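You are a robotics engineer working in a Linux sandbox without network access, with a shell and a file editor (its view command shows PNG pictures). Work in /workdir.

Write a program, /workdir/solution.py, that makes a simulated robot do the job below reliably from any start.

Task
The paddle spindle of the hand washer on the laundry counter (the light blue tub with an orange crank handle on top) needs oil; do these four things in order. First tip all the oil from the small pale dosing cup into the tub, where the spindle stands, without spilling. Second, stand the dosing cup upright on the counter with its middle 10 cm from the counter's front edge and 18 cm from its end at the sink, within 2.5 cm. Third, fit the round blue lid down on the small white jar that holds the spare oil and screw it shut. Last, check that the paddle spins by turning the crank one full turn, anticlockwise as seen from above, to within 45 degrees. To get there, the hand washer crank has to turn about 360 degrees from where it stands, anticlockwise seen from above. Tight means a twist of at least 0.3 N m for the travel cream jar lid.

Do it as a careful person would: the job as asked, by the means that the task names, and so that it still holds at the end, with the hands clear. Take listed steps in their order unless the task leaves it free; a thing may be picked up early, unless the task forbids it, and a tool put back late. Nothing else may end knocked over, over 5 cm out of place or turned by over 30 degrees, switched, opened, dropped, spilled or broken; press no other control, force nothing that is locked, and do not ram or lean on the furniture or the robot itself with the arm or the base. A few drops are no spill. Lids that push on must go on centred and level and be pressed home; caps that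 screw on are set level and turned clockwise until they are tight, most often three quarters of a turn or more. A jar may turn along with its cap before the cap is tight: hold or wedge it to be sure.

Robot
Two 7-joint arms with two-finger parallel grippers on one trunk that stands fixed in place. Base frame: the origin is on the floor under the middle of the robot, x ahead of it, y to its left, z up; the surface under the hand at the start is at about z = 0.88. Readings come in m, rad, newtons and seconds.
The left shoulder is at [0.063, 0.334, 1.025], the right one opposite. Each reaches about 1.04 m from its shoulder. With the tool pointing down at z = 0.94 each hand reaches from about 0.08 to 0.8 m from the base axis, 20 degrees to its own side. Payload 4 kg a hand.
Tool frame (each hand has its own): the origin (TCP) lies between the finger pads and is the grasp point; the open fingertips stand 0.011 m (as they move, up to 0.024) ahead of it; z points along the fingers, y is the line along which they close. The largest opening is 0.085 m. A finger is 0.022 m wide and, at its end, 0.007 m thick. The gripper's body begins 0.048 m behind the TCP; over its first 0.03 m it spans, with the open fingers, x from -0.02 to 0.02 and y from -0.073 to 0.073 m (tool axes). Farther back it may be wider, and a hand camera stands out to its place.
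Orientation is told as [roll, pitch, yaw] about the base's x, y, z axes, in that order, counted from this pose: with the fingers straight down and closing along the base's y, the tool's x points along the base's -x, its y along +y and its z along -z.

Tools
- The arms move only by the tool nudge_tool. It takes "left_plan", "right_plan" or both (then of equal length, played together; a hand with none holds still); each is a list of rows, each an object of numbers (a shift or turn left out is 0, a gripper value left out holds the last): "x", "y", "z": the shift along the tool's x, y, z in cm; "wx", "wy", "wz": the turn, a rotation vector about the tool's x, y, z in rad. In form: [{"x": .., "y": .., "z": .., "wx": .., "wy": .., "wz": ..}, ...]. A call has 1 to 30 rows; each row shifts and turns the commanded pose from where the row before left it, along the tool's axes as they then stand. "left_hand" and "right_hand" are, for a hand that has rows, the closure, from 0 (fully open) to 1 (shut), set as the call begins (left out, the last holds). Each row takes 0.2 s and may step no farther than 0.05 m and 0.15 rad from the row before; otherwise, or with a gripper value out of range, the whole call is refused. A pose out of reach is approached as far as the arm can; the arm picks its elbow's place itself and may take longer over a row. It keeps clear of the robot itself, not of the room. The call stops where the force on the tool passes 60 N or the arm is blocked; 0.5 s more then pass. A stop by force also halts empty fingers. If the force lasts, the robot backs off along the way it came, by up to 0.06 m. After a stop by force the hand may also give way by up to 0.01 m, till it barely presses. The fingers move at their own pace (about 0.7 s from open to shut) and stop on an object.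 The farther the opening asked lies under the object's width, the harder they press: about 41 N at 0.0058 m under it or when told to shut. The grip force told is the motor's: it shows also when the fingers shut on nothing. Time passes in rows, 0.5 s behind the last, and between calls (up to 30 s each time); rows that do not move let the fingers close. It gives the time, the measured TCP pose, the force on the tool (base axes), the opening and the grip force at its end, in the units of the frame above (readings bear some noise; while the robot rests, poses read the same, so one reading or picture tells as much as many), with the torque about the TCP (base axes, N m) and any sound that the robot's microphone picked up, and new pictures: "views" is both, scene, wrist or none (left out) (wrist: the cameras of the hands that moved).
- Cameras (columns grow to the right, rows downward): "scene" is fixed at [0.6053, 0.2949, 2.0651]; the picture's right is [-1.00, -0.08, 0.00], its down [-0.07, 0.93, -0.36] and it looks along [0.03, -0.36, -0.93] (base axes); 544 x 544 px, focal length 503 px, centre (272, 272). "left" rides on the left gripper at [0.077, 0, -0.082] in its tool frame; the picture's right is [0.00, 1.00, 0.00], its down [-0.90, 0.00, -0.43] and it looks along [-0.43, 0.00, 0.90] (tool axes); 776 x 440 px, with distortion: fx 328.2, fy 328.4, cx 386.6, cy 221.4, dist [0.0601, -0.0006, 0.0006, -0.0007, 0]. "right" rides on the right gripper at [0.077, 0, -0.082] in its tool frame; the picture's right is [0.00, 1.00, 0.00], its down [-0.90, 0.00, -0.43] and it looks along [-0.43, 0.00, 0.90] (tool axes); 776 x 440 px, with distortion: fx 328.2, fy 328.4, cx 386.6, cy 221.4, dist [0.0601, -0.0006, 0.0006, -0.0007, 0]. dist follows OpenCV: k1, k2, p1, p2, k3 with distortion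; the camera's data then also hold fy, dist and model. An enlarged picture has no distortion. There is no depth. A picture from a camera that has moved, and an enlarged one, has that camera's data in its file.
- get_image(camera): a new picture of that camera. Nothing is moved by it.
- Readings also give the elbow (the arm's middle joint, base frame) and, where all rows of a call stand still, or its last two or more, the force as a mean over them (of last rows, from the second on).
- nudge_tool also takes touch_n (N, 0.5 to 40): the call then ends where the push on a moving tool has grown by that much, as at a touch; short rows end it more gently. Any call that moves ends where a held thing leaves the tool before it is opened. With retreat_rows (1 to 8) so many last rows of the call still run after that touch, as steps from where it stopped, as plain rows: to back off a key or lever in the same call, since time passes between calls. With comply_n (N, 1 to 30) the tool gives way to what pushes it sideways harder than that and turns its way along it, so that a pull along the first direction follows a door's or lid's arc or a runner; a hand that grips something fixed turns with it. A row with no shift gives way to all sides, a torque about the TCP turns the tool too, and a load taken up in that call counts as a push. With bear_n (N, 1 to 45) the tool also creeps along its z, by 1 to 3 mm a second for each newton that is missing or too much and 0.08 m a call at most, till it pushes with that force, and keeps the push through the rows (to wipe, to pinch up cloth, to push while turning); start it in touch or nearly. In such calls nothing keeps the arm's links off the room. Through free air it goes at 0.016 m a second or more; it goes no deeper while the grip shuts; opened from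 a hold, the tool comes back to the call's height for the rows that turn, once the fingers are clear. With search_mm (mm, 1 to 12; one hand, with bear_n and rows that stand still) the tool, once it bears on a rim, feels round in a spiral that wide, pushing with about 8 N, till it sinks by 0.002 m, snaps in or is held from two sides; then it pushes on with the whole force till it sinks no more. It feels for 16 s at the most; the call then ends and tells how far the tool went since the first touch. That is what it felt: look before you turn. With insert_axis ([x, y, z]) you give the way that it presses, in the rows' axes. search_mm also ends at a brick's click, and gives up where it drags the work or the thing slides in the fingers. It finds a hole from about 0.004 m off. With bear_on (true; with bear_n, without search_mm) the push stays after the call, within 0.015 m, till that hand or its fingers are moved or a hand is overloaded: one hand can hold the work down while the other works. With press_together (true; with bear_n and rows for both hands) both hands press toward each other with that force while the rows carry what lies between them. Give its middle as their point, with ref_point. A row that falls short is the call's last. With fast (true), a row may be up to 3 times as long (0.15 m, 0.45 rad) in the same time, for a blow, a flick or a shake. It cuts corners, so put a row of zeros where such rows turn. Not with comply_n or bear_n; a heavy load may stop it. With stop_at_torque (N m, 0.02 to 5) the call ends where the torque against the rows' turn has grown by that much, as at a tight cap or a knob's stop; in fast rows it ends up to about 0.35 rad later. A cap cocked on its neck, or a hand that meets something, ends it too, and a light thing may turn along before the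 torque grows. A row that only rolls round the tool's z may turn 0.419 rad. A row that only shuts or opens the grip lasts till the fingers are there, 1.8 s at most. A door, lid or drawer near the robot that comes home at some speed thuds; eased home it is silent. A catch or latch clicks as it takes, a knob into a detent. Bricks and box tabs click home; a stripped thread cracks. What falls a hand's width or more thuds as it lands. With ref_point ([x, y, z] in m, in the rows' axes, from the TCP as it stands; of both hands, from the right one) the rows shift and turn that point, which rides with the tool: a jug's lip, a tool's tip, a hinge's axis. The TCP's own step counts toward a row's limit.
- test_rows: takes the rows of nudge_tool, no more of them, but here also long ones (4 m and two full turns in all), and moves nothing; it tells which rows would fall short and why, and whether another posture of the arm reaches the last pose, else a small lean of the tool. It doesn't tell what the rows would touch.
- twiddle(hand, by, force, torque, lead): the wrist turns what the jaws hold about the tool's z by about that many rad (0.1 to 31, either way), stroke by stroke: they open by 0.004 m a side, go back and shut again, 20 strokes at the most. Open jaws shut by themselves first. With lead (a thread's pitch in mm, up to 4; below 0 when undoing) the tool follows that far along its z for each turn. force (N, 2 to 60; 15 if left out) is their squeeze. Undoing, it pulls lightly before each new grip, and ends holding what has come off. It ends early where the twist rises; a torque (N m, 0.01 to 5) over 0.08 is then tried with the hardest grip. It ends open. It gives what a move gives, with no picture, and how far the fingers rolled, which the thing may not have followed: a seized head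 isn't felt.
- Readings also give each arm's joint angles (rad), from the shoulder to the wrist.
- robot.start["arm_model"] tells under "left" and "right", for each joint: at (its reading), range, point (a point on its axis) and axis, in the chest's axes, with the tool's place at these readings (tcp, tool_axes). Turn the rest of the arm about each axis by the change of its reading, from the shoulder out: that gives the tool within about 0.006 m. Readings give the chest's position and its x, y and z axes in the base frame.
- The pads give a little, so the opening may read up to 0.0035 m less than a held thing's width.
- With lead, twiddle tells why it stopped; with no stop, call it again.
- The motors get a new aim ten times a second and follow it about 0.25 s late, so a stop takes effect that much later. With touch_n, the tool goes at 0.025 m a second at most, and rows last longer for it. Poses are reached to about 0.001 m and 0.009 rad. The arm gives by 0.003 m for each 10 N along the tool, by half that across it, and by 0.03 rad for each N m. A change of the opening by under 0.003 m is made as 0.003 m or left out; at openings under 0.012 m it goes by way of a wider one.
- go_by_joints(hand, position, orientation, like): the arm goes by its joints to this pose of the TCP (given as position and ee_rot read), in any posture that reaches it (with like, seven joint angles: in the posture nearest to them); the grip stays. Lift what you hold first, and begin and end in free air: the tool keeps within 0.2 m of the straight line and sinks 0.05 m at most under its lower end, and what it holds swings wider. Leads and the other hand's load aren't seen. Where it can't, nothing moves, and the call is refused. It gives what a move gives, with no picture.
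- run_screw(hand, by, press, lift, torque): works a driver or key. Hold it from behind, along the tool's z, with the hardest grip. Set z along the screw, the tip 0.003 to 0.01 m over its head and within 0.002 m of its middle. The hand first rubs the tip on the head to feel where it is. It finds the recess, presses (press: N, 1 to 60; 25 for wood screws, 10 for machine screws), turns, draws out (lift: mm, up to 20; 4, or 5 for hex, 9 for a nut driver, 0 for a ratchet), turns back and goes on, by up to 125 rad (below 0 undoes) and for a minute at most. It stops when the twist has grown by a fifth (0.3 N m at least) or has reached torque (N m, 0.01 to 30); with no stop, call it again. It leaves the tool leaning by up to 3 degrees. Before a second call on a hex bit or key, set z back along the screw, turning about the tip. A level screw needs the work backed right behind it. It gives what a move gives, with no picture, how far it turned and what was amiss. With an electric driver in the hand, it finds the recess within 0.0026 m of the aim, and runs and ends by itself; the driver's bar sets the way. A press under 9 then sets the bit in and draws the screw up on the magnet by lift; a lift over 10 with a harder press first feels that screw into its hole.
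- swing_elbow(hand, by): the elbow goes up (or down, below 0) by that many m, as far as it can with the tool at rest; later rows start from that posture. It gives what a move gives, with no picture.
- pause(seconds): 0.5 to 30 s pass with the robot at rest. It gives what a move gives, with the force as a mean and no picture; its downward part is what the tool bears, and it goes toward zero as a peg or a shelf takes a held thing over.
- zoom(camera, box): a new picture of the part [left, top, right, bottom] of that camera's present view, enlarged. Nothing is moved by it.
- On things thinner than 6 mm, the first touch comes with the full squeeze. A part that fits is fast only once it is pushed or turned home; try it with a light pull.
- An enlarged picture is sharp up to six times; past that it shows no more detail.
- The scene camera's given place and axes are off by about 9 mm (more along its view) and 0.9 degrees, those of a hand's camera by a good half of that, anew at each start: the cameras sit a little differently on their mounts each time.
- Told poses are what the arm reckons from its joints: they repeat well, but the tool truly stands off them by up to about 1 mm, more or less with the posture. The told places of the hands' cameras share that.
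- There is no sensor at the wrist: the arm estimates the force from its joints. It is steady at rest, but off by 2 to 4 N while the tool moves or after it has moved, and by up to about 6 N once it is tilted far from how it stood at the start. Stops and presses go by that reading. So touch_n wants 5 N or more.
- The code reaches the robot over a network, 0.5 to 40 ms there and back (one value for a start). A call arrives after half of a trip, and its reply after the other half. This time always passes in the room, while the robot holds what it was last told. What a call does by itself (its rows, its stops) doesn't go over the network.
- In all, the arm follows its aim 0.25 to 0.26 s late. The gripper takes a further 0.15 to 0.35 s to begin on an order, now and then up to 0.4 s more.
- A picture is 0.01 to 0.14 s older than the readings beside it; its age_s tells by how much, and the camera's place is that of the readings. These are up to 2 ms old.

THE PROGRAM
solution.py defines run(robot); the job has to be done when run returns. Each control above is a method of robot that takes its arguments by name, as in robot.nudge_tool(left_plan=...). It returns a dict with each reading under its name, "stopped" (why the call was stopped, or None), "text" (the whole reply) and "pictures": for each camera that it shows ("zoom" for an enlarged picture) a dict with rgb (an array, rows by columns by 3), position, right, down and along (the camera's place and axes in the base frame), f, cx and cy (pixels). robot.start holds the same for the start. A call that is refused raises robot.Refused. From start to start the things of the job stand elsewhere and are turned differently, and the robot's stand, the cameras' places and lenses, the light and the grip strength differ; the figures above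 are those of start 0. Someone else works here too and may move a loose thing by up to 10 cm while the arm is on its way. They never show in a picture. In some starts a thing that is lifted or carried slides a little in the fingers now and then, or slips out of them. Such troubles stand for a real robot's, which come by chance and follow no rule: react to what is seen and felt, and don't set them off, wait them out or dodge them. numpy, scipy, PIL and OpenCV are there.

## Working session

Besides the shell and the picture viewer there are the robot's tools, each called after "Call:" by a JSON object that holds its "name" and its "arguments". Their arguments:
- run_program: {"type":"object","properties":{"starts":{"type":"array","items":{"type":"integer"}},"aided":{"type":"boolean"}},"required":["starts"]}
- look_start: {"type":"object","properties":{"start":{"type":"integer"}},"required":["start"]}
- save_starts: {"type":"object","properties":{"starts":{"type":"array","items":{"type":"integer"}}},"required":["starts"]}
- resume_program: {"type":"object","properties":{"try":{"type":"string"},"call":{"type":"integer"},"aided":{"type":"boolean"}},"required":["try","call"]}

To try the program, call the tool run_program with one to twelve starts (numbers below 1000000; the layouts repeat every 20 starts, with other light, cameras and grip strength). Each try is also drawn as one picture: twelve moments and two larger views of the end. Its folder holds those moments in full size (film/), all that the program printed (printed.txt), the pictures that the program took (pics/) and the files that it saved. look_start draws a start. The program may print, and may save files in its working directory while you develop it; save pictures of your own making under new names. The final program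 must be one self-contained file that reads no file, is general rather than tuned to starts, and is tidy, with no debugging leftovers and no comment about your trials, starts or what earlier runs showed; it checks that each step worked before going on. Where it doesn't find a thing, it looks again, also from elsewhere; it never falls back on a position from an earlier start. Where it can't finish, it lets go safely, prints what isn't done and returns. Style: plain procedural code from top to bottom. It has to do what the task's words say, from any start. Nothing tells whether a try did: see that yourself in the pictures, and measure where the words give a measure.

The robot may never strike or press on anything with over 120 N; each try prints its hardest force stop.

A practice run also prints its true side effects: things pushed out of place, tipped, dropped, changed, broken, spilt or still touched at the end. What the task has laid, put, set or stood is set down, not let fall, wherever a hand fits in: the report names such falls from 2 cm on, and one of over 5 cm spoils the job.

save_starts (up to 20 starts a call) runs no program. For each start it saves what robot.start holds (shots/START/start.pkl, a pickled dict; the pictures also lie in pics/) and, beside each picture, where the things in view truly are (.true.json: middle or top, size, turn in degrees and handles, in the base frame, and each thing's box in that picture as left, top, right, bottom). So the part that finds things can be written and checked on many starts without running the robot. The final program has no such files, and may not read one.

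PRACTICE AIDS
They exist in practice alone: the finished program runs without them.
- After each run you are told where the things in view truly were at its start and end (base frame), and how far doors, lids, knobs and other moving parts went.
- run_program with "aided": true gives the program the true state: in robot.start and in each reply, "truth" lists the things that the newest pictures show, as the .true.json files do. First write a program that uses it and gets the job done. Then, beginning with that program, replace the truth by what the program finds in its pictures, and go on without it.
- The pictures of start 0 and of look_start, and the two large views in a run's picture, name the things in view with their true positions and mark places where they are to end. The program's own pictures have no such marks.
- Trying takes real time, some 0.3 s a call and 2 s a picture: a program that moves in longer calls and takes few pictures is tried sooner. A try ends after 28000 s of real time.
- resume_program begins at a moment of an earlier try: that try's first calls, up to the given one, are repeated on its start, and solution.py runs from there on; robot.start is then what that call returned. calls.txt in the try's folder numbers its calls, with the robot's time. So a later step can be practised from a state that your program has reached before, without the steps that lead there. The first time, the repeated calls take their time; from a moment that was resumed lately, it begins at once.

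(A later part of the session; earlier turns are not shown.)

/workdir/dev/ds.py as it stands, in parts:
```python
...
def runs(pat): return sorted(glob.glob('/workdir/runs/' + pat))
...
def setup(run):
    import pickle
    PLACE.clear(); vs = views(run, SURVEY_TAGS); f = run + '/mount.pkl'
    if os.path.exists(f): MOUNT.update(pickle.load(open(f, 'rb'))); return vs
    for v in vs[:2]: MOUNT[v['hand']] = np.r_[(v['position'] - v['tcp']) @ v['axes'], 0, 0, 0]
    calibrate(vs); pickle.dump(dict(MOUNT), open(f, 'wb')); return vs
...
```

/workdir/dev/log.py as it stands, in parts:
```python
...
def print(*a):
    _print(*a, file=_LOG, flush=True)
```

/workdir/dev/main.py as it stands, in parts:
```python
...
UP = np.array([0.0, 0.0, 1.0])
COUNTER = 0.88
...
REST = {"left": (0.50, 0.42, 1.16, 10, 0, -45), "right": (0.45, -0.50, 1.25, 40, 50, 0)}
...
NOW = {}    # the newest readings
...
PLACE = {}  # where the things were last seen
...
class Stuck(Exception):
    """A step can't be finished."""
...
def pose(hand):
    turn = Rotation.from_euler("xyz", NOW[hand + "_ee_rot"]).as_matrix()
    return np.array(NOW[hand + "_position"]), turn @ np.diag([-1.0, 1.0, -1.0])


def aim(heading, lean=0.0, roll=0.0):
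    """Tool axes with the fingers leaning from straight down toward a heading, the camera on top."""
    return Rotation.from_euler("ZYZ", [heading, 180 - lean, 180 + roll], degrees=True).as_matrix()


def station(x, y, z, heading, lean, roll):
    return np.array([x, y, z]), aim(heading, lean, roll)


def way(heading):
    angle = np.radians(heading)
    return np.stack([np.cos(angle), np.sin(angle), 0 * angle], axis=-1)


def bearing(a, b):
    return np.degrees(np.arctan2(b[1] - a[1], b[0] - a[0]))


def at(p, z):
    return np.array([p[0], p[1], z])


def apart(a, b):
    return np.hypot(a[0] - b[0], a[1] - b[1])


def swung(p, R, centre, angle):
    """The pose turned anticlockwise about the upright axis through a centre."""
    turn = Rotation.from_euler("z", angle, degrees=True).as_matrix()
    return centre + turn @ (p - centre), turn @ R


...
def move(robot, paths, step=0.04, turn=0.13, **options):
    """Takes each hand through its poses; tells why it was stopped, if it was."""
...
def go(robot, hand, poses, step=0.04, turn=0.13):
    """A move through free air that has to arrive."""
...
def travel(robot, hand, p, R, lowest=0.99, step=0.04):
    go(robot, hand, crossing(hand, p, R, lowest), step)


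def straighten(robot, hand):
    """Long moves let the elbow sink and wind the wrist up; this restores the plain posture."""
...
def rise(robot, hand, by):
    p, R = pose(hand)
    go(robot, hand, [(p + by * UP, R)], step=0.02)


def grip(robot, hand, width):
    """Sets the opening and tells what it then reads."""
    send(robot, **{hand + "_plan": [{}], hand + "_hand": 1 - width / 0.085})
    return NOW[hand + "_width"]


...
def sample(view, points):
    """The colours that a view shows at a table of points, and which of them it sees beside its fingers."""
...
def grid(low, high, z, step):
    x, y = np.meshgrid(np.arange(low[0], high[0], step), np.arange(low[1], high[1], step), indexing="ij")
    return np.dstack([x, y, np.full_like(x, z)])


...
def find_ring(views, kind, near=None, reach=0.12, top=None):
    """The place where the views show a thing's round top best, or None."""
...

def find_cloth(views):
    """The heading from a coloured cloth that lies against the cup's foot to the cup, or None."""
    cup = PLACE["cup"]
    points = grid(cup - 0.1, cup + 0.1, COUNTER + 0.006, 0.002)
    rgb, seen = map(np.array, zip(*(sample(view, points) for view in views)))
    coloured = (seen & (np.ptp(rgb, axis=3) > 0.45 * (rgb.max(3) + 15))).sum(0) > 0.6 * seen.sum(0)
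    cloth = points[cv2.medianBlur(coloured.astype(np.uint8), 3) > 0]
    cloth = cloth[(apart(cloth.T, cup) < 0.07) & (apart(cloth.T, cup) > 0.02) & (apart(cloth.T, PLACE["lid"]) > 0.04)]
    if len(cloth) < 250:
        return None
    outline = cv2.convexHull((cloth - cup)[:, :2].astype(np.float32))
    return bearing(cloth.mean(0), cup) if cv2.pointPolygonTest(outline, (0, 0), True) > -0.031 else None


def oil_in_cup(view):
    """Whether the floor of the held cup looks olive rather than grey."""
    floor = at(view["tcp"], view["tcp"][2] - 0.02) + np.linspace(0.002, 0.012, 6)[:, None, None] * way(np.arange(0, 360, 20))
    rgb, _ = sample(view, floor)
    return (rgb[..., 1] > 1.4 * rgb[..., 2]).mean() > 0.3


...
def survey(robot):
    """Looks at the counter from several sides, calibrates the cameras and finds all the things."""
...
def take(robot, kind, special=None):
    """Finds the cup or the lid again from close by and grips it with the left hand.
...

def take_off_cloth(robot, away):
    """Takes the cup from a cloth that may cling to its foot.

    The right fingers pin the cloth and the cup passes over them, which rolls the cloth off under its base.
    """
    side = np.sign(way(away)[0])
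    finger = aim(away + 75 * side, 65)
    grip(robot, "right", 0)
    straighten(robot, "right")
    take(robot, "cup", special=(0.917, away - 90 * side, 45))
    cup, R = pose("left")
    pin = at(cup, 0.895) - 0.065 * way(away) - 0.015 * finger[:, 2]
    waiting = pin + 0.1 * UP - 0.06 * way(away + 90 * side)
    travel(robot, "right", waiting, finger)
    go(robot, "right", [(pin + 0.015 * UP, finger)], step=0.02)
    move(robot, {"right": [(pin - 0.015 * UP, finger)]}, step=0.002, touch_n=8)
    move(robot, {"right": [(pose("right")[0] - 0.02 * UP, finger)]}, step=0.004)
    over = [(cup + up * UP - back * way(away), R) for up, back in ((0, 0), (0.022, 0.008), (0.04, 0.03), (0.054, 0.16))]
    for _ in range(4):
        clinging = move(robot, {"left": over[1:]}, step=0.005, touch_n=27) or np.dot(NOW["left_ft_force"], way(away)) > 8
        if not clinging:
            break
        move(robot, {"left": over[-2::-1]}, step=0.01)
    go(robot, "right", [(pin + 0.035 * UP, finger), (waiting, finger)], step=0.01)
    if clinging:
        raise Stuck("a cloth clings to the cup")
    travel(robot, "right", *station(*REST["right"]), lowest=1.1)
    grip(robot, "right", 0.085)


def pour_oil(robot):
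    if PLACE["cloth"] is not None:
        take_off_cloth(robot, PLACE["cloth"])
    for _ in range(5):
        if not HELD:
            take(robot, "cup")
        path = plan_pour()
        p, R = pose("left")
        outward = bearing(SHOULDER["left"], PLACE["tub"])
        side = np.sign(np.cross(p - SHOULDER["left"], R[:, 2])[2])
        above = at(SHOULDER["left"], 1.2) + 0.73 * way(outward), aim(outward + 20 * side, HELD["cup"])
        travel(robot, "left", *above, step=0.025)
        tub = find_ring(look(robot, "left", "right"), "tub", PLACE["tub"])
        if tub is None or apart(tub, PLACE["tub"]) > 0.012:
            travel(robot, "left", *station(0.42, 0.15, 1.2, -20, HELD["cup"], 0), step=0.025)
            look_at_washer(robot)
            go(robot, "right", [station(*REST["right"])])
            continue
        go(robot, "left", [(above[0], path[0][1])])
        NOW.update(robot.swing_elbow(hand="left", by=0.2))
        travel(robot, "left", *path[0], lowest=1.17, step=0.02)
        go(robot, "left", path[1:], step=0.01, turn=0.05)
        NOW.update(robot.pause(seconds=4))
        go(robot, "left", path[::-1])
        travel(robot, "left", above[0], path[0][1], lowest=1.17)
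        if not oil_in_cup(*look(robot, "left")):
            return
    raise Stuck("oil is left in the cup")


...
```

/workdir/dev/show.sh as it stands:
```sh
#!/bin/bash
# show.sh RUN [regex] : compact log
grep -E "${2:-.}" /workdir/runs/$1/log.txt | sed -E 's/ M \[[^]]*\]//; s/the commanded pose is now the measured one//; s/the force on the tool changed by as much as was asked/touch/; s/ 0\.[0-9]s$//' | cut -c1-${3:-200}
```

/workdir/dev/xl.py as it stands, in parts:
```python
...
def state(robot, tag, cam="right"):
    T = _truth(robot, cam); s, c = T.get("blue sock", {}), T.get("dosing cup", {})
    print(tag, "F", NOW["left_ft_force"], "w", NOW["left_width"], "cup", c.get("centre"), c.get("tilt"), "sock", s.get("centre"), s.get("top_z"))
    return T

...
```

View /tmp/m.png

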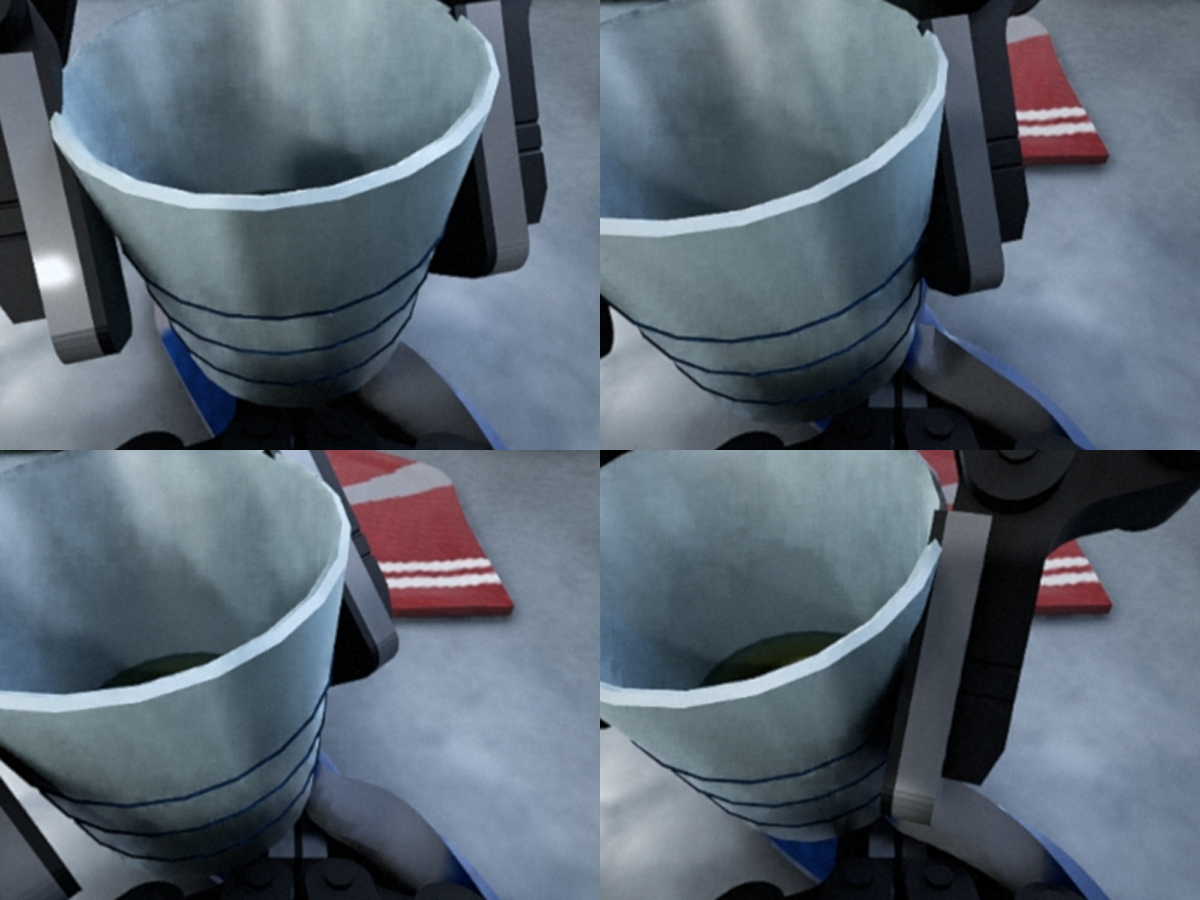

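```bash
cd /workdir/dev; cat ds.py | head -40; cat t5.py | head -30; python - <<'EOF'
import re
s = open('main.py').read()
old = s[s.index('def find_cloth(views):'):s.index('def oil_in_cup(view):')]
new = '''def find_cloth(views):
    """The middle of a coloured cloth that lies against the cup's foot, or None."""
    cup = PLACE["cup"]
    points = grid(cup - 0.18, cup + 0.18, COUNTER + 0.006, 0.002)
    rgb, seen = map(np.array, zip(*(sample(view, points) for view in views)))
    coloured = (seen & (np.ptp(rgb, axis=3) > 0.45 * (rgb.max(3) + 15))).sum(0) > 0.6 * seen.sum(0)
    cloth = points[cv2.medianBlur(coloured.astype(np.uint8), 3) > 0]
    cloth = cloth[(apart(cloth.T, cup) > 0.02) & (apart(cloth.T, PLACE["lid"]) > 0.04)]
    part = cloth[apart(cloth.T, cup) < 0.07]
    if len(part) < 250:
        return None
    if cv2.pointPolygonTest(cv2.convexHull((part - cup)[:, :2].astype(np.float32)), (0, 0), True) < -0.031:
        return None
    for _ in range(4):
        part = cloth[apart(cloth.T, part.mean(0)) < 0.1]
    return part.mean(0)


'''
s = s.replace(old, new)
old = s[s.index('def take_off_cloth(robot, away):'):s.index('def pour_oil(robot):')]
new = '''def take_off_cloth(robot, cloth):
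    """Takes the cup from a cloth that may cling to its foot.

    The right fingers pin the cloth and the cup passes over them, which rolls the cloth off under its base.
    """
    first_seen, away = PLACE["cup"], bearing(cloth, PLACE["cup"])
    side = np.sign(way(away)[0])
    finger = aim(away + 75 * side, 65)
    take(robot, "cup", special=(0.917, away - 90 * side, 45))
    cup, R = pose("left")
    if apart(cup, first_seen) > 0.02:
        return
    pin = at(cup, 0.895) - 0.072 * way(away) - 0.015 * finger[:, 2]
    waiting = pin + 0.1 * UP - 0.06 * way(away + 90 * side)
    travel(robot, "right", waiting, finger)
    go(robot, "right", [(pin + 0.015 * UP, finger)], step=0.02)
    move(robot, {"right": [(pin - 0.015 * UP, finger)]}, step=0.002, touch_n=8)
    move(robot, {"right": [(pose("right")[0] - 0.02 * UP, finger)]}, step=0.004)
    raised = cup + 0.039 * UP
    move(robot, {"left": [(cup + 0.022 * UP - 0.008 * way(away), R), (raised - 0.03 * way(away), R)]}, step=0.005)
    for pull, twist in itertools.product((17, 24), (0, -25, 25)):
        _, twisted = swung(cup, R, cup, twist)
        move(robot, {"left": [(raised - 0.07 * way(away), twisted)]}, step=0.005)
        clinging = move(robot, {"left": [(raised - 0.16 * way(away), twisted)]}, step=0.0035, touch_n=pull)
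        if not clinging:
            break
    go(robot, "right", [(pin + 0.035 * UP, finger), (waiting, finger)], step=0.01)
    if clinging:
        raise Stuck("a cloth clings to the cup")


'''
s = s.replace(old, new)
s = s.replace('''        take_off_cloth(robot, PLACE["cloth"])
''', '''        grip(robot, "right", 0)
        straighten(robot, "right")
        take_off_cloth(robot, PLACE["cloth"])
        travel(robot, "right", *station(*REST["right"]), lowest=1.1)
        grip(robot, "right", 0.085)
''')
open('main.py', 'w').write(s)
EOF
```

```text
import os, glob, numpy as np, cv2
from data import pic, shots
import main
from main import *
np.set_printoptions(precision=4, suppress=True, linewidth=200)
NAME = {'cup': 'dosing cup', 'jar': 'travel cream jar', 'lid': 'travel cream jar lid', 'tub': 'hand washer crank'}
def runs(pat): return sorted(glob.glob('/workdir/runs/' + pat))
def view(s, cam):
    v = pic(s['files'][cam]); p, e, w = s['hands'][cam]
    v.update(hand=cam, tcp=np.array(p), axes=np.column_stack([v['right'], v['down'], v['along']]), rgb=v['rgb'].astype('f4'), tag=s['tag'], truth=s['truth'], hands=s['hands'])
    return v
def views(run, tags, cams=('left', 'right')):
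    return [view(s, c) for s in shots(run) if s['tag'] in tags for c in cams if c in s['files']]
SURVEY_TAGS = ('start', 'sA', 'sB', 'sC', 'sD', 'corner', 'survey')
def setup(run):
    import pickle
    PLACE.clear(); vs = views(run, SURVEY_TAGS); f = run + '/mount.pkl'
    if os.path.exists(f): MOUNT.update(pickle.load(open(f, 'rb'))); return vs
    for v in vs[:2]: MOUNT[v['hand']] = np.r_[(v['position'] - v['tcp']) @ v['axes'], 0, 0, 0]
    calibrate(vs); pickle.dump(dict(MOUNT), open(f, 'wb')); return vs
def true(v, kind):
    t = v['truth'][NAME[kind]]; return at(t.get('pivot', t['centre']), RIMS[kind][0])
def tile(ims, cols, out='/tmp/m.png'):
    h = max(i.shape[0] for i in ims); w = max(i.shape[1] for i in ims)
    M = np.zeros((-(-len(ims) // cols) * h, cols * w, 3), 'u1')
    for k, i in enumerate(ims):
        if i.ndim == 2: i = np.dstack([i] * 3)
        M[k // cols * h:k // cols * h + i.shape[0], k % cols * w:k % cols * w + i.shape[1]] = np.clip(i, 0, 255)
    cv2.imwrite(out, M[..., ::-1])
# spy on the ring score
import re
_src = open('/workdir/dev/main.py').read()
SPY = {}
def _patch(name, old, new):
    body = re.search(r'^def %s\(.*?(?=^def |^# ---)' % name, _src, re.S | re.M).group(0)
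    assert old in body, old
    main.SPY = SPY; exec(body.replace(old, new), main.__dict__); globals()[name] = main.__dict__[name]
_patch('find_ring', "    return points[best] if", "    SPY['score'] = score[best]; SPY['next'] = score[np.linalg.norm(points - points[best], axis=2) > .04].max(initial=0); SPY['best'] = points[best]\n    return points[best] if")
_patch('find_washer', "    if orange.max() <", "    SPY['ow'] = orange.max(), white.max(), np.roll(white, -white.argmax())[30:-30].max()\n    if orange.max() <")
_patch('find_counter', "    if min(front_strength", "    SPY['fe'] = front_strength, end_strength\n    if min(front_strength")
from ds import *
import ds
ds._patch('find_cloth', "    return bearing(", "    SPY['c'] = round(cv2.pointPolygonTest(outline, (0, 0), True),4), len(cloth)\n    return bearing(")
for run in runs('00[78]_*')+runs('021_*')+runs('023_*')+runs('024_*'):
    vs=setup(run); n=int(run.split('start')[1])
    for k in ('cup','jar','lid'): PLACE[k]=find_ring(vs,k)
    SPY['c']=''; print(n, main.find_cloth(vs), SPY['c'], end=' | ')
```

```bash
cd /workdir/dev; cat > t5.py <<'EOF'
from ds import *
for run in runs('00[78]_*')+runs('021_*')+runs('023_*')+runs('024_*')+runs('039_*')+runs('040_*'):
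    vs=setup(run); n=int(run.split('start')[1])
    for k in ('cup','jar','lid'): PLACE[k]=find_ring(vs,k)
    c = main.find_cloth(vs)
    if c is not None: print(n, c[:2], round(bearing(c, PLACE['cup'])), round(apart(c, PLACE['cup']), 3))
EOF
python t5.py
cat > x10.py <<'EOF'

def experiment(robot):
    NOW.update(robot.start)
    survey(robot)
    grip(robot, "right", 0)
    straighten(robot, "right")
    try: take_off_cloth(robot, PLACE["cloth"])
    except Stuck as e: print(e)
    rise(robot, "left", 0.08)
    state(robot, "end")
EOF
cat main.py xl.py x10.py wrap.py > ../solution.py
```

```text
8 [0.4305 0.1276] -6 0.072
15 [0.4287 0.1248] 28 0.079
9 [0.4325 0.0771] -6 0.074
39 [0.3815 0.1274] -27 0.082
28 [0.4316 0.1293] -7 0.071
29 [0.4328 0.0789] -7 0.076
35 [0.4297 0.1268] 28 0.08
48 [0.4319 0.1299] -8 0.071
59 [0.3809 0.1267] -27 0.082
```

Call:
{"name": "run_program", "arguments": {"starts": [35,29,55], "aided": true}}

```text
start 35: the program ran to its end; ended at 94 s after 39 calls; force stops 0; side effects: sock blue was pushed out of place; dose cup is still touched; picture: runs/043_start35/film.png
truly, at the start (base frame, m): dosing cup middle [0.499, 0.162, 0.909], turned -49.0 degrees; hand washer middle [0.665, -0.163, 0.98], turned 166.0 degrees; laundry counter top [0.428, 0.43, 0.88], turned -90.0 degrees; travel cream jar middle [0.304, 0.348, 0.903], turned -17.0 degrees; hand washer crank middle [0.672, -0.137, 1.028], turned to 0.0 degrees (shut 0.0, open 360.0); scouring sponge middle [0.4, -0.27, 0.896]; blue sock middle [0.428, 0.135, 0.883], its own corners [[0.477, 0.21, 0.883], [0.419, 0.234, 0.883], [0.35, 0.068, 0.883], [0.407, 0.021, 0.883]], 100% lying open
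truly, at the end (base frame, m): dosing cup middle [0.381, 0.105, 1.028], turned -23.0 degrees; hand washer middle [0.675, -0.164, 0.98], turned 164.0 degrees; laundry counter top [0.428, 0.43, 0.88], turned -90.0 degrees; travel cream jar middle [0.304, 0.348, 0.903], turned -17.0 degrees; hand washer crank middle [0.682, -0.139, 1.028], turned to 0.6 degrees (shut 0.0, open 360.0); blue sock middle [0.4, 0.116, 0.938], its own corners [[0.351, 0.102, 0.984], [0.35, 0.105, 0.922], [0.446, 0.09, 0.883], [0.441, 0.061, 0.883]], 47% lying open; travel cream jar lid middle [0.58, 0.11, 0.886], turned 90.0 degrees; laundry soap bar middle [0.66, 0.22, 0.893], turned 90.0 degrees; red sock middle [0.536, 0.354, 0.883], its own corners [[0.557, 0.442, 0.883], [0.494, 0.444, 0.883], [0.486, 0.265, 0.883], [0.555, 0.239, 0.883]], 100% lying open; scouring sponge middle [0.4, -0.27, 0.896]; scrubbing brush middle [0.78, 0.217, 0.922], turned 95.0 degrees; mould remover spray middle [0.83, 0.05, 1.015], turned -180.0 degrees
truly, parts that move: hand washer crank turns from 0 (shut) to 360 (open) degrees: 0 at the start, 0 to 0.6 on the way, 0.6 at the end; tap spout turns from 0 (shut) to 60 (open) degrees: 0 at the start, 0 to 0 on the way, 0 at the end; top middle laundry counter drawer slides from 0 (shut) to 380 (open) mm: 0 at the start, 0 to 0 on the way, 0 at the end
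end F [-0.7, 2.6, -0.4] w 0.0532 cup [0.381, 0.105, 1.028] 15 sock [0.4, 0.116, 0.938] 1.008

start 29: the program ran to its end; ended at 95 s after 39 calls; force stops 0; side effects: sock blue was pushed out of place; dose cup is still touched; picture: runs/043_start29/film.png
truly, at the start (base frame, m): dosing cup middle [0.502, 0.068, 0.911], turned -159.0 degrees; hand washer middle [0.636, -0.259, 0.98], turned 92.0 degrees; laundry counter top [0.428, 0.38, 0.88], turned -90.0 degrees; travel cream jar middle [0.392, 0.233, 0.903], turned 114.0 degrees; hand washer crank middle [0.663, -0.258, 1.028], turned to -0.0 degrees (shut 0.0, open 360.0); blue sock middle [0.429, 0.085, 0.883], its own corners [[0.478, 0.159, 0.883], [0.42, 0.182, 0.883], [0.352, 0.019, 0.883], [0.409, -0.028, 0.883]], 100% lying open; scouring sponge middle [0.4, -0.32, 0.896]; travel cream jar lid middle [0.58, 0.06, 0.886], turned 90.0 degrees; red sock middle [0.536, 0.304, 0.883], its own corners [[0.557, 0.392, 0.883], [0.494, 0.394, 0.883], [0.486, 0.215, 0.883], [0.555, 0.189, 0.883]], 100% lying open
truly, at the end (base frame, m): dosing cup middle [0.345, 0.093, 1.03], turned -146.0 degrees; hand washer middle [0.636, -0.259, 0.98], turned 92.0 degrees; laundry counter top [0.428, 0.38, 0.88], turned -90.0 degrees; travel cream jar middle [0.392, 0.233, 0.903], turned 114.0 degrees; hand washer crank middle [0.663, -0.258, 1.028], turned to -0.0 degrees (shut 0.0, open 360.0); blue sock middle [0.359, 0.099, 0.93], its own corners [[0.322, 0.082, 0.94], [0.345, 0.097, 0.885], [0.394, 0.067, 0.883], [0.324, 0.052, 0.894]], 32% lying open; travel cream jar lid middle [0.58, 0.06, 0.886], turned 90.0 degrees; laundry soap bar middle [0.66, 0.17, 0.893], turned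 90.0 degrees; red sock middle [0.536, 0.304, 0.883], its own corners [[0.557, 0.392, 0.883], [0.494, 0.394, 0.883], [0.486, 0.215, 0.883], [0.555, 0.189, 0.883]], 100% lying open; scouring sponge middle [0.4, -0.32, 0.896]; scrubbing brush middle [0.78, 0.167, 0.922], turned 95.0 degrees; mould remover spray middle [0.83, 0.0, 1.015], turned -180.0 degrees
truly, parts that move: hand washer crank turns from 0 (shut) to 360 (open) degrees: -0 at the start, -0 to -0 on the way, -0 at the end; tap spout turns from 0 (shut) to 60 (open) degrees: 0 at the start, 0 to 0 on the way, 0 at the end
end F [0.8, -2.0, -1.1] w 0.0536 cup [0.345, 0.093, 1.03] 15 sock [0.359, 0.099, 0.93] 1.011

start 55: the program ran to its end; ended at 89 s after 38 calls; force stops 0; side effects: sock blue was pushed out of place; dose cup is still touched; picture: runs/043_start55/film.png
truly, at the start (base frame, m): dosing cup middle [0.499, 0.162, 0.909], turned -49.0 degrees; hand washer middle [0.665, -0.163, 0.98], turned 166.0 degrees; laundry counter top [0.428, 0.43, 0.88], turned -90.0 degrees; travel cream jar middle [0.304, 0.348, 0.903], turned -17.0 degrees; hand washer crank middle [0.672, -0.137, 1.028], turned to 0.0 degrees (shut 0.0, open 360.0); blue sock middle [0.428, 0.135, 0.883], its own corners [[0.477, 0.21, 0.883], [0.419, 0.234, 0.883], [0.35, 0.068, 0.883], [0.407, 0.021, 0.883]], 100% lying open; scouring sponge middle [0.4, -0.27, 0.896]
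truly, at the end (base frame, m): dosing cup middle [0.357, 0.095, 1.028], turned -75.0 degrees; hand washer middle [0.672, -0.164, 0.98], turned 165.0 degrees; laundry counter top [0.428, 0.43, 0.88], turned -90.0 degrees; travel cream jar middle [0.304, 0.348, 0.903], turned -17.0 degrees; hand washer crank middle [0.679, -0.138, 1.028], turned to 0.1 degrees (shut 0.0, open 360.0); blue sock middle [0.388, 0.108, 0.936], its own corners [[0.348, 0.089, 0.979], [0.356, 0.098, 0.918], [0.452, 0.117, 0.883], [0.416, 0.052, 0.883]], 43% lying open; travel cream jar lid middle [0.58, 0.11, 0.886], turned 90.0 degrees; laundry soap bar middle [0.66, 0.22, 0.893], turned 90.0 degrees; red sock middle [0.536, 0.354, 0.883], its own corners [[0.557, 0.442, 0.883], [0.494, 0.444, 0.883], [0.486, 0.265, 0.883], [0.555, 0.239, 0.883]], 100% lying open; scouring sponge middle [0.4, -0.27, 0.896]; scrubbing brush middle [0.78, 0.217, 0.922], turned 95.0 degrees; mould remover spray middle [0.83, 0.05, 1.015], turned -180.0 degrees
truly, parts that move: hand washer crank turns from 0 (shut) to 360 (open) degrees: 0 at the start, 0 to 0.1 on the way, 0.1 at the end; tap spout turns from 0 (shut) to 60 (open) degrees: 0 at the start, 0 to 0 on the way, 0 at the end
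end F [-0.7, -0.9, -1.2] w 0.0536 cup [0.357, 0.095, 1.028] 12 sock [0.388, 0.108, 0.936] 1.009
```

```bash
cd /workdir/dev; for r in 043_start35 043_start29 043_start55; do ./show.sh $r 'take_off_cloth|MOVED' 210 | sed -E 's/ q \[[^]]*\]//; s/take_off_cloth://; s/stopped in row/STOP/; s/\(left hand\).*//; s/\(right hand\).*//' | awk '/MOVED blue/{next} {print}'; echo; done
```

```text
26 653 r t55.9 [0.4669, 0.0633, 1.0028] F [3.2, -1.8, 1.3] w 0.0 19.6 {right: 20} 
27 654 r t57.7 [0.4384, 0.1158, 0.9162] F [2.9, -1.9, 1.1] w 0.0 19.8 {right: 6} the right wrist leant on something, up to 12 N
28 655 r t60.5 [0.4388, 0.1151, 0.903] F [0.9, -2.3, 5.8] w 0.0 20.3 {right: 15, touch_n: 8} the right wrist leant on something, up to 30 N | STOP 11 
   MOVED hand washer [0.665, -0.163, 0.98] -> [0.673, -0.164, 0.98] 0
29 656 r t62.2 [0.4387, 0.1147, 0.9014] F [-0.7, -10.5, 36.5] w 0.0 20.2 {right: 6} 
30 658 l t65.0 [0.473, 0.1484, 0.9561] F [2.8, 2.5, -1.8] w 0.0536 23.7 {left: 11} 
   MOVED dosing cup [0.498, 0.161, 0.91] -> [0.472, 0.148, 0.948] 3
31 661 l t67.2 [0.4382, 0.1294, 0.9572] F [2.4, 1.3, -2.8] w 0.0536 23.6 {left: 8} 
   MOVED dosing cup [0.472, 0.148, 0.948] -> [0.437, 0.129, 0.949] 3
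32 662 l t71.8 [0.3912, 0.1063, 0.9565] F [2.8, 3.8, -1.4] w 0.0532 23.8 {left: 26, touch_n: 17} STOP 20 
   MOVED dosing cup [0.437, 0.129, 0.949] -> [0.393, 0.107, 0.945] 5
33 661 l t74.5 [0.4369, 0.1269, 0.9567] F [-1.7, 0.3, 1.4] w 0.0532 23.5 {left: 11} the right wrist leant on something, up to 5 N
   MOVED dosing cup [0.393, 0.107, 0.945] -> [0.438, 0.128, 0.944] 3
34 662 l t79.8 [0.3793, 0.0991, 0.9548] F [4.3, 3.0, -2.3] w 0.0532 23.8 {left: 26, touch_n: 17} STOP 24 
   MOVED dosing cup [0.438, 0.128, 0.944] -> [0.381, 0.104, 0.943] 10
35 661 l t83.3 [0.4365, 0.1288, 0.9551] F [-0.5, 4.4, 3.0] w 0.0536 24.5 {left: 14} 
   MOVED dosing cup [0.381, 0.104, 0.943] -> [0.431, 0.134, 0.945] 16
36 662 l t87.5 [0.3878, 0.1018, 0.9577] F [5.2, 2.3, -1.7] w 0.0532 24.0 {left: 26, touch_n: 17} left hand out of reach, approached as far as the arm can: row 1
   MOVED dosing cup [0.431, 0.134, 0.945] -> [0.382, 0.107, 0.947] 15
37 665 r t90.6 [0.4688, 0.0621, 1.0006] F [1.2, -1.4, 0.6] w 0.0 20.3 {right: 13} 
   MOVED dosing cup [0.381, 0.105, 0.947] -> [0.381, 0.105, 1.027] 15

26 653 r t58.2 [0.4236, 0.0068, 1.0021] F [0.5, -2.0, 1.9] w 0.0 23.1 {right: 14} 
27 654 r t59.9 [0.4292, 0.064, 0.9155] F [0.8, -0.7, -0.6] w 0.0 23.4 {right: 6} 
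28 655 r t62.5 [0.4289, 0.0651, 0.9029] F [0.3, 0.0, 3.6] w 0.0 23.3 {right: 15, touch_n: 8} STOP 10 
29 656 r t64.2 [0.4294, 0.0651, 0.9015] F [-4.7, -7.8, 31.5] w 0.0 23.7 {right: 6} 
30 658 l t66.9 [0.4753, 0.0729, 0.9539] F [-0.5, 1.1, -5.4] w 0.0536 28.3 {left: 11} 
   MOVED dosing cup [0.503, 0.067, 0.911] -> [0.473, 0.071, 0.948] 4
31 661 l t69.1 [0.4372, 0.0761, 0.9564] F [2.3, -1.7, -8.0] w 0.0536 27.9 {left: 8} 
   MOVED dosing cup [0.473, 0.071, 0.948] -> [0.435, 0.074, 0.95] 4
32 662 l t73.0 [0.393, 0.0835, 0.9582] F [5.5, 0.2, -2.7] w 0.0551 27.1 {left: 26, touch_n: 17} STOP 17 
   MOVED dosing cup [0.435, 0.074, 0.95] -> [0.395, 0.085, 0.949] 6
33 661 l t75.3 [0.4347, 0.0752, 0.9552] F [1.7, -2.2, 2.1] w 0.0547 27.5 {left: 9} 
   MOVED dosing cup [0.395, 0.085, 0.949] -> [0.437, 0.076, 0.946] 4
34 662 l t81.2 [0.362, 0.088, 0.9548] F [3.5, 0.2, -0.2] w 0.0543 27.3 {left: 26, touch_n: 17} STOP 26 
   MOVED dosing cup [0.437, 0.076, 0.946] -> [0.367, 0.093, 0.947] 16
35 661 l t84.9 [0.4352, 0.0764, 0.956] F [0.1, -2.2, -1.0] w 0.0543 27.8 {left: 16} 
   MOVED dosing cup [0.367, 0.093, 0.947] -> [0.434, 0.083, 0.948] 15
36 662 l t90.7 [0.3473, 0.0863, 0.9561] F [1.4, -0.8, 0.1] w 0.054 28.0 {left: 26, touch_n: 17} 
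   MOVED dosing cup [0.434, 0.083, 0.948] -> [0.346, 0.093, 0.948] 15
37 665 r t93.8 [0.4212, 0.0043, 1.0011] F [-0.4, -2.1, 0.4] w 0.0 23.4 {right: 13} 
   MOVED dosing cup [0.346, 0.093, 0.948] -> [0.345, 0.093, 1.03] 15

26 653 r t60.1 [0.4658, 0.0638, 1.0027] F [1.7, 3.6, 2.6] w 0.0 34.4 {right: 20} 
27 654 r t61.8 [0.4397, 0.1161, 0.9163] F [3.2, 3.5, -0.1] w 0.0 33.8 {right: 6} 
28 655 r t64.7 [0.4391, 0.116, 0.9028] F [2.0, 5.5, 3.6] w 0.0 34.7 {right: 15, touch_n: 8} the right wrist leant on something, up to 16 N | STOP 12 (
29 656 r t66.4 [0.4394, 0.1154, 0.9013] F [1.5, -1.3, 35.1] w 0.0 34.9 {right: 6} the right wrist leant on something, up to 7 N
30 658 l t69.3 [0.4736, 0.1485, 0.9563] F [-0.3, 0.2, -1.5] w 0.0536 41.8 {left: 11} 
   MOVED dosing cup [0.499, 0.162, 0.909] -> [0.473, 0.148, 0.948] 3
31 661 l t71.8 [0.4375, 0.1299, 0.9571] F [0.4, 0.1, -0.7] w 0.0536 41.5 {left: 9} 
   MOVED dosing cup [0.473, 0.148, 0.948] -> [0.437, 0.13, 0.949] 3
32 662 l t75.9 [0.3985, 0.1121, 0.9572] F [3.2, 1.5, -2.2] w 0.0539 41.5 {left: 26, touch_n: 17} STOP 18 
   MOVED dosing cup [0.437, 0.13, 0.949] -> [0.398, 0.112, 0.948] 1
33 661 l t78.3 [0.4374, 0.1282, 0.9549] F [-0.8, -0.3, 0.3] w 0.0539 41.5 {left: 9} 
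   MOVED dosing cup [0.398, 0.112, 0.948] -> [0.437, 0.129, 0.946] 2
34 662 l t84.0 [0.3663, 0.0941, 0.9554] F [12.4, 5.1, -5.4] w 0.0536 42.0 {left: 26, touch_n: 17} 
   MOVED dosing cup [0.437, 0.129, 0.946] -> [0.367, 0.1, 0.947] 12
35 665 r t87.2 [0.4743, 0.0627, 1.0008] F [-0.8, 5.2, 0.5] w 0.0 34.1 {right: 13} 
   MOVED dosing cup [0.367, 0.1, 0.947] -> [0.358, 0.096, 0.948] 12
36 665 r t87.9 [0.4665, 0.0628, 1.0008] F [1.7, 3.6, 1.9] w 0.0 34.9 {right: 1} 
   MOVED dosing cup [0.358, 0.096, 0.948] -> [0.357, 0.095, 1.028] 12
```

```bash
cd /workdir/runs; ls */close.png; python -c "
import cv2,glob
for f in glob.glob('*/close.png'): print(f, cv2.imread(f).shape)"; cat 034_start9/printed.txt | cut -c1-150 | tail -14; cat 037_start28/printed.txt 038_start28/printed.txt | cut -c1-150
```

```text
030_start15/close.png
030_start9/close.png
030_start15/close.png (1320, 1760, 3)
030_start9/close.png (1320, 1760, 3)
on 2 [-2.2, -0.8, 10.1] F [0.9, -0.3, -2.6] w 0.0552 cup [0.456, 0.078, 0.951] 3 sock [0.435, 0.083, 0.889] 0.934
on 3 [-2.2, -1.0, 10.1] F [1.4, -1.7, -3.1] w 0.0552 cup [0.449, 0.079, 0.951] 3 sock [0.435, 0.083, 0.889] 0.932
on 4 [-2.1, -0.9, 10.2] F [0.8, -0.9, -2.1] w 0.0547 cup [0.442, 0.081, 0.951] 4 sock [0.435, 0.083, 0.888] 0.93
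on 5 [-2.2, -0.8, 9.9] F [0.7, -1.7, -2.5] w 0.0547 cup [0.435, 0.083, 0.951] 4 sock [0.435, 0.083, 0.888] 0.93
on 6 [-2.3, -0.9, 9.8] F [2.2, -2.3, -2.4] w 0.0547 cup [0.429, 0.084, 0.951] 4 sock [0.435, 0.083, 0.889] 0.93
on 7 [-4.0, -1.0, 10.5] F [3.7, 1.3, -3.1] w 0.0552 cup [0.424, 0.087, 0.95] 3 sock [0.433, 0.083, 0.89] 0.932
on 8 [-4.7, -1.9, 11.6] F [6.2, -0.1, -4.6] w 0.0552 cup [0.418, 0.089, 0.95] 3 sock [0.432, 0.084, 0.889] 0.929
on 9 [-7.6, -1.4, 11.4] F [9.1, -0.6, -5.9] w 0.0552 cup [0.414, 0.091, 0.95] 3 sock [0.431, 0.084, 0.889] 0.927
on 10 [-8.3, 1.0, 10.9] F [7.9, -0.6, -4.5] w 0.0552 cup [0.406, 0.093, 0.951] 3 sock [0.43, 0.085, 0.89] 0.927
on 11 [-1.4, -0.2, 8.0] F [-2.1, -1.4, 1.8] w 0.0552 cup [0.394, 0.092, 0.953] 3 sock [0.433, 0.084, 0.886] 0.919
on 12 [-2.7, -1.9, 8.7] F [-0.1, -0.7, 2.5] w 0.0552 cup [0.387, 0.094, 0.952] 3 sock [0.435, 0.083, 0.883] 0.885
on 13 [-2.5, -1.7, 8.7] F [-1.0, -0.7, 3.3] w 0.0552 cup [0.381, 0.096, 0.952] 3 sock [0.435, 0.083, 0.883] 0.885
up F [0.9, 0.0, 2.4] w 0.0552 cup [0.38, 0.096, 0.992] 3 sock [0.435, 0.083, 0.883] 0.885
unpin F [0.2, 0.2, 1.5] w 0.0552 cup [0.381, 0.096, 0.992] 3 sock [0.435, 0.083, 0.883] 0.884
on 0 [-8.4, -3.5, 15.9] F [5.0, -1.4, -7.0] w 0.0538 cup [0.419, 0.14, 0.951] 3 sock [0.438, 0.135, 0.89] 0.935
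on 1 [-9.5, -3.6, 16.1] F [6.0, -1.8, -6.0] w 0.053 cup [0.414, 0.142, 0.95] 2 sock [0.437, 0.136, 0.891] 0.936
on 2 [-13.5, -1.5, 16.0] F [7.9, -1.8, -6.1] w 0.053 cup [0.407, 0.145, 0.95] 2 sock [0.436, 0.136, 0.892] 0.929
on 3 [-14.7, -3.0, 15.6] F [11.0, -2.2, -6.1] w 0.0526 cup [0.4, 0.147, 0.949] 3 sock [0.434, 0.137, 0.893] 0.928
on 4 [-17.5, -2.4, 16.0] F [15.5, -4.4, -11.0] w 0.0523 cup [0.395, 0.149, 0.95] 5 sock [0.432, 0.139, 0.894] 0.929
on 5 [-19.8, -0.6, 18.4] F [16.9, -3.1, -13.0] w 0.0523 cup [0.389, 0.152, 0.954] 6 sock [0.431, 0.141, 0.897] 0.933
on 6 [-22.2, -1.0, 19.7] F [18.3, -5.0, -14.1] w 0.0523 cup [0.385, 0.155, 0.956] 6 sock [0.43, 0.142, 0.899] 0.937
on 7 [-9.4, -3.8, 13.5] F [-1.8, -0.9, 0.8] w 0.0526 cup [0.365, 0.155, 0.966] 5 sock [0.414, 0.15, 0.908] 0.947
on 8 [-9.5, -4.2, 13.6] F [-1.0, 0.3, 0.5] w 0.0526 cup [0.356, 0.157, 0.969] 5 sock [0.407, 0.151, 0.91] 0.951
on 9 [-9.3, -3.8, 13.4] F [-1.5, 0.5, 0.3] w 0.0526 cup [0.349, 0.16, 0.973] 5 sock [0.402, 0.153, 0.911] 0.955
on 10 [-9.3, -4.0, 13.2] F [-0.6, 1.6, 0.7] w 0.0526 cup [0.341, 0.162, 0.977] 5 sock [0.394, 0.153, 0.913] 0.959
on 11 [-9.7, -4.2, 13.5] F [-1.4, 1.0, 1.0] w 0.0526 cup [0.333, 0.164, 0.982] 5 sock [0.387, 0.155, 0.915] 0.964
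on 0 [-6.1, -3.8, 16.3] F [6.8, -2.9, -5.3] w 0.0558 cup [0.419, 0.141, 0.951] 3 sock [0.438, 0.135, 0.891] 0.935
on 1 [-8.6, -2.2, 15.2] F [9.7, -1.3, -6.4] w 0.0542 cup [0.414, 0.142, 0.949] 3 sock [0.437, 0.136, 0.891] 0.934
on 2 [-11.7, -2.0, 16.1] F [12.1, -0.4, -7.9] w 0.0542 cup [0.408, 0.145, 0.949] 3 sock [0.435, 0.136, 0.892] 0.936
on 3 [-12.9, -2.2, 18.4] F [13.8, 0.9, -8.2] w 0.0534 cup [0.403, 0.146, 0.947] 5 sock [0.433, 0.136, 0.892] 0.926
on 4 [-14.7, -3.0, 17.7] F [12.8, -1.9, -7.8] w 0.0534 cup [0.395, 0.148, 0.947] 5 sock [0.432, 0.135, 0.892] 0.926
on 5 [-13.1, -2.7, 17.1] F [11.0, -2.1, -5.5] w 0.0534 cup [0.387, 0.15, 0.948] 6 sock [0.432, 0.136, 0.892] 0.926
on 6 [-17.5, -0.8, 15.5] F [15.4, -1.8, -6.7] w 0.0534 cup [0.382, 0.153, 0.947] 6 sock [0.431, 0.136, 0.892] 0.926
on 7 [-6.1, -4.3, 15.6] F [0.5, 1.1, 1.2] w 0.0534 cup [0.365, 0.154, 0.949] 5 sock [0.44, 0.131, 0.883] 0.884
on 8 [-6.2, -4.2, 15.7] F [-0.6, 0.7, 2.2] w 0.0534 cup [0.358, 0.156, 0.949] 5 sock [0.44, 0.131, 0.883] 0.884
```

```bash
cd /workdir/runs; python -c "
import cv2,numpy as np
a=cv2.imread('030_start15/close.png'); b=cv2.imread('030_start9/close.png')
cv2.imwrite('/tmp/m.png', cv2.resize(np.vstack([a[:880],b[:440]]),None,fx=0.85,fy=0.85,interpolation=cv2.INTER_AREA))"
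```

```text
(no output)
```

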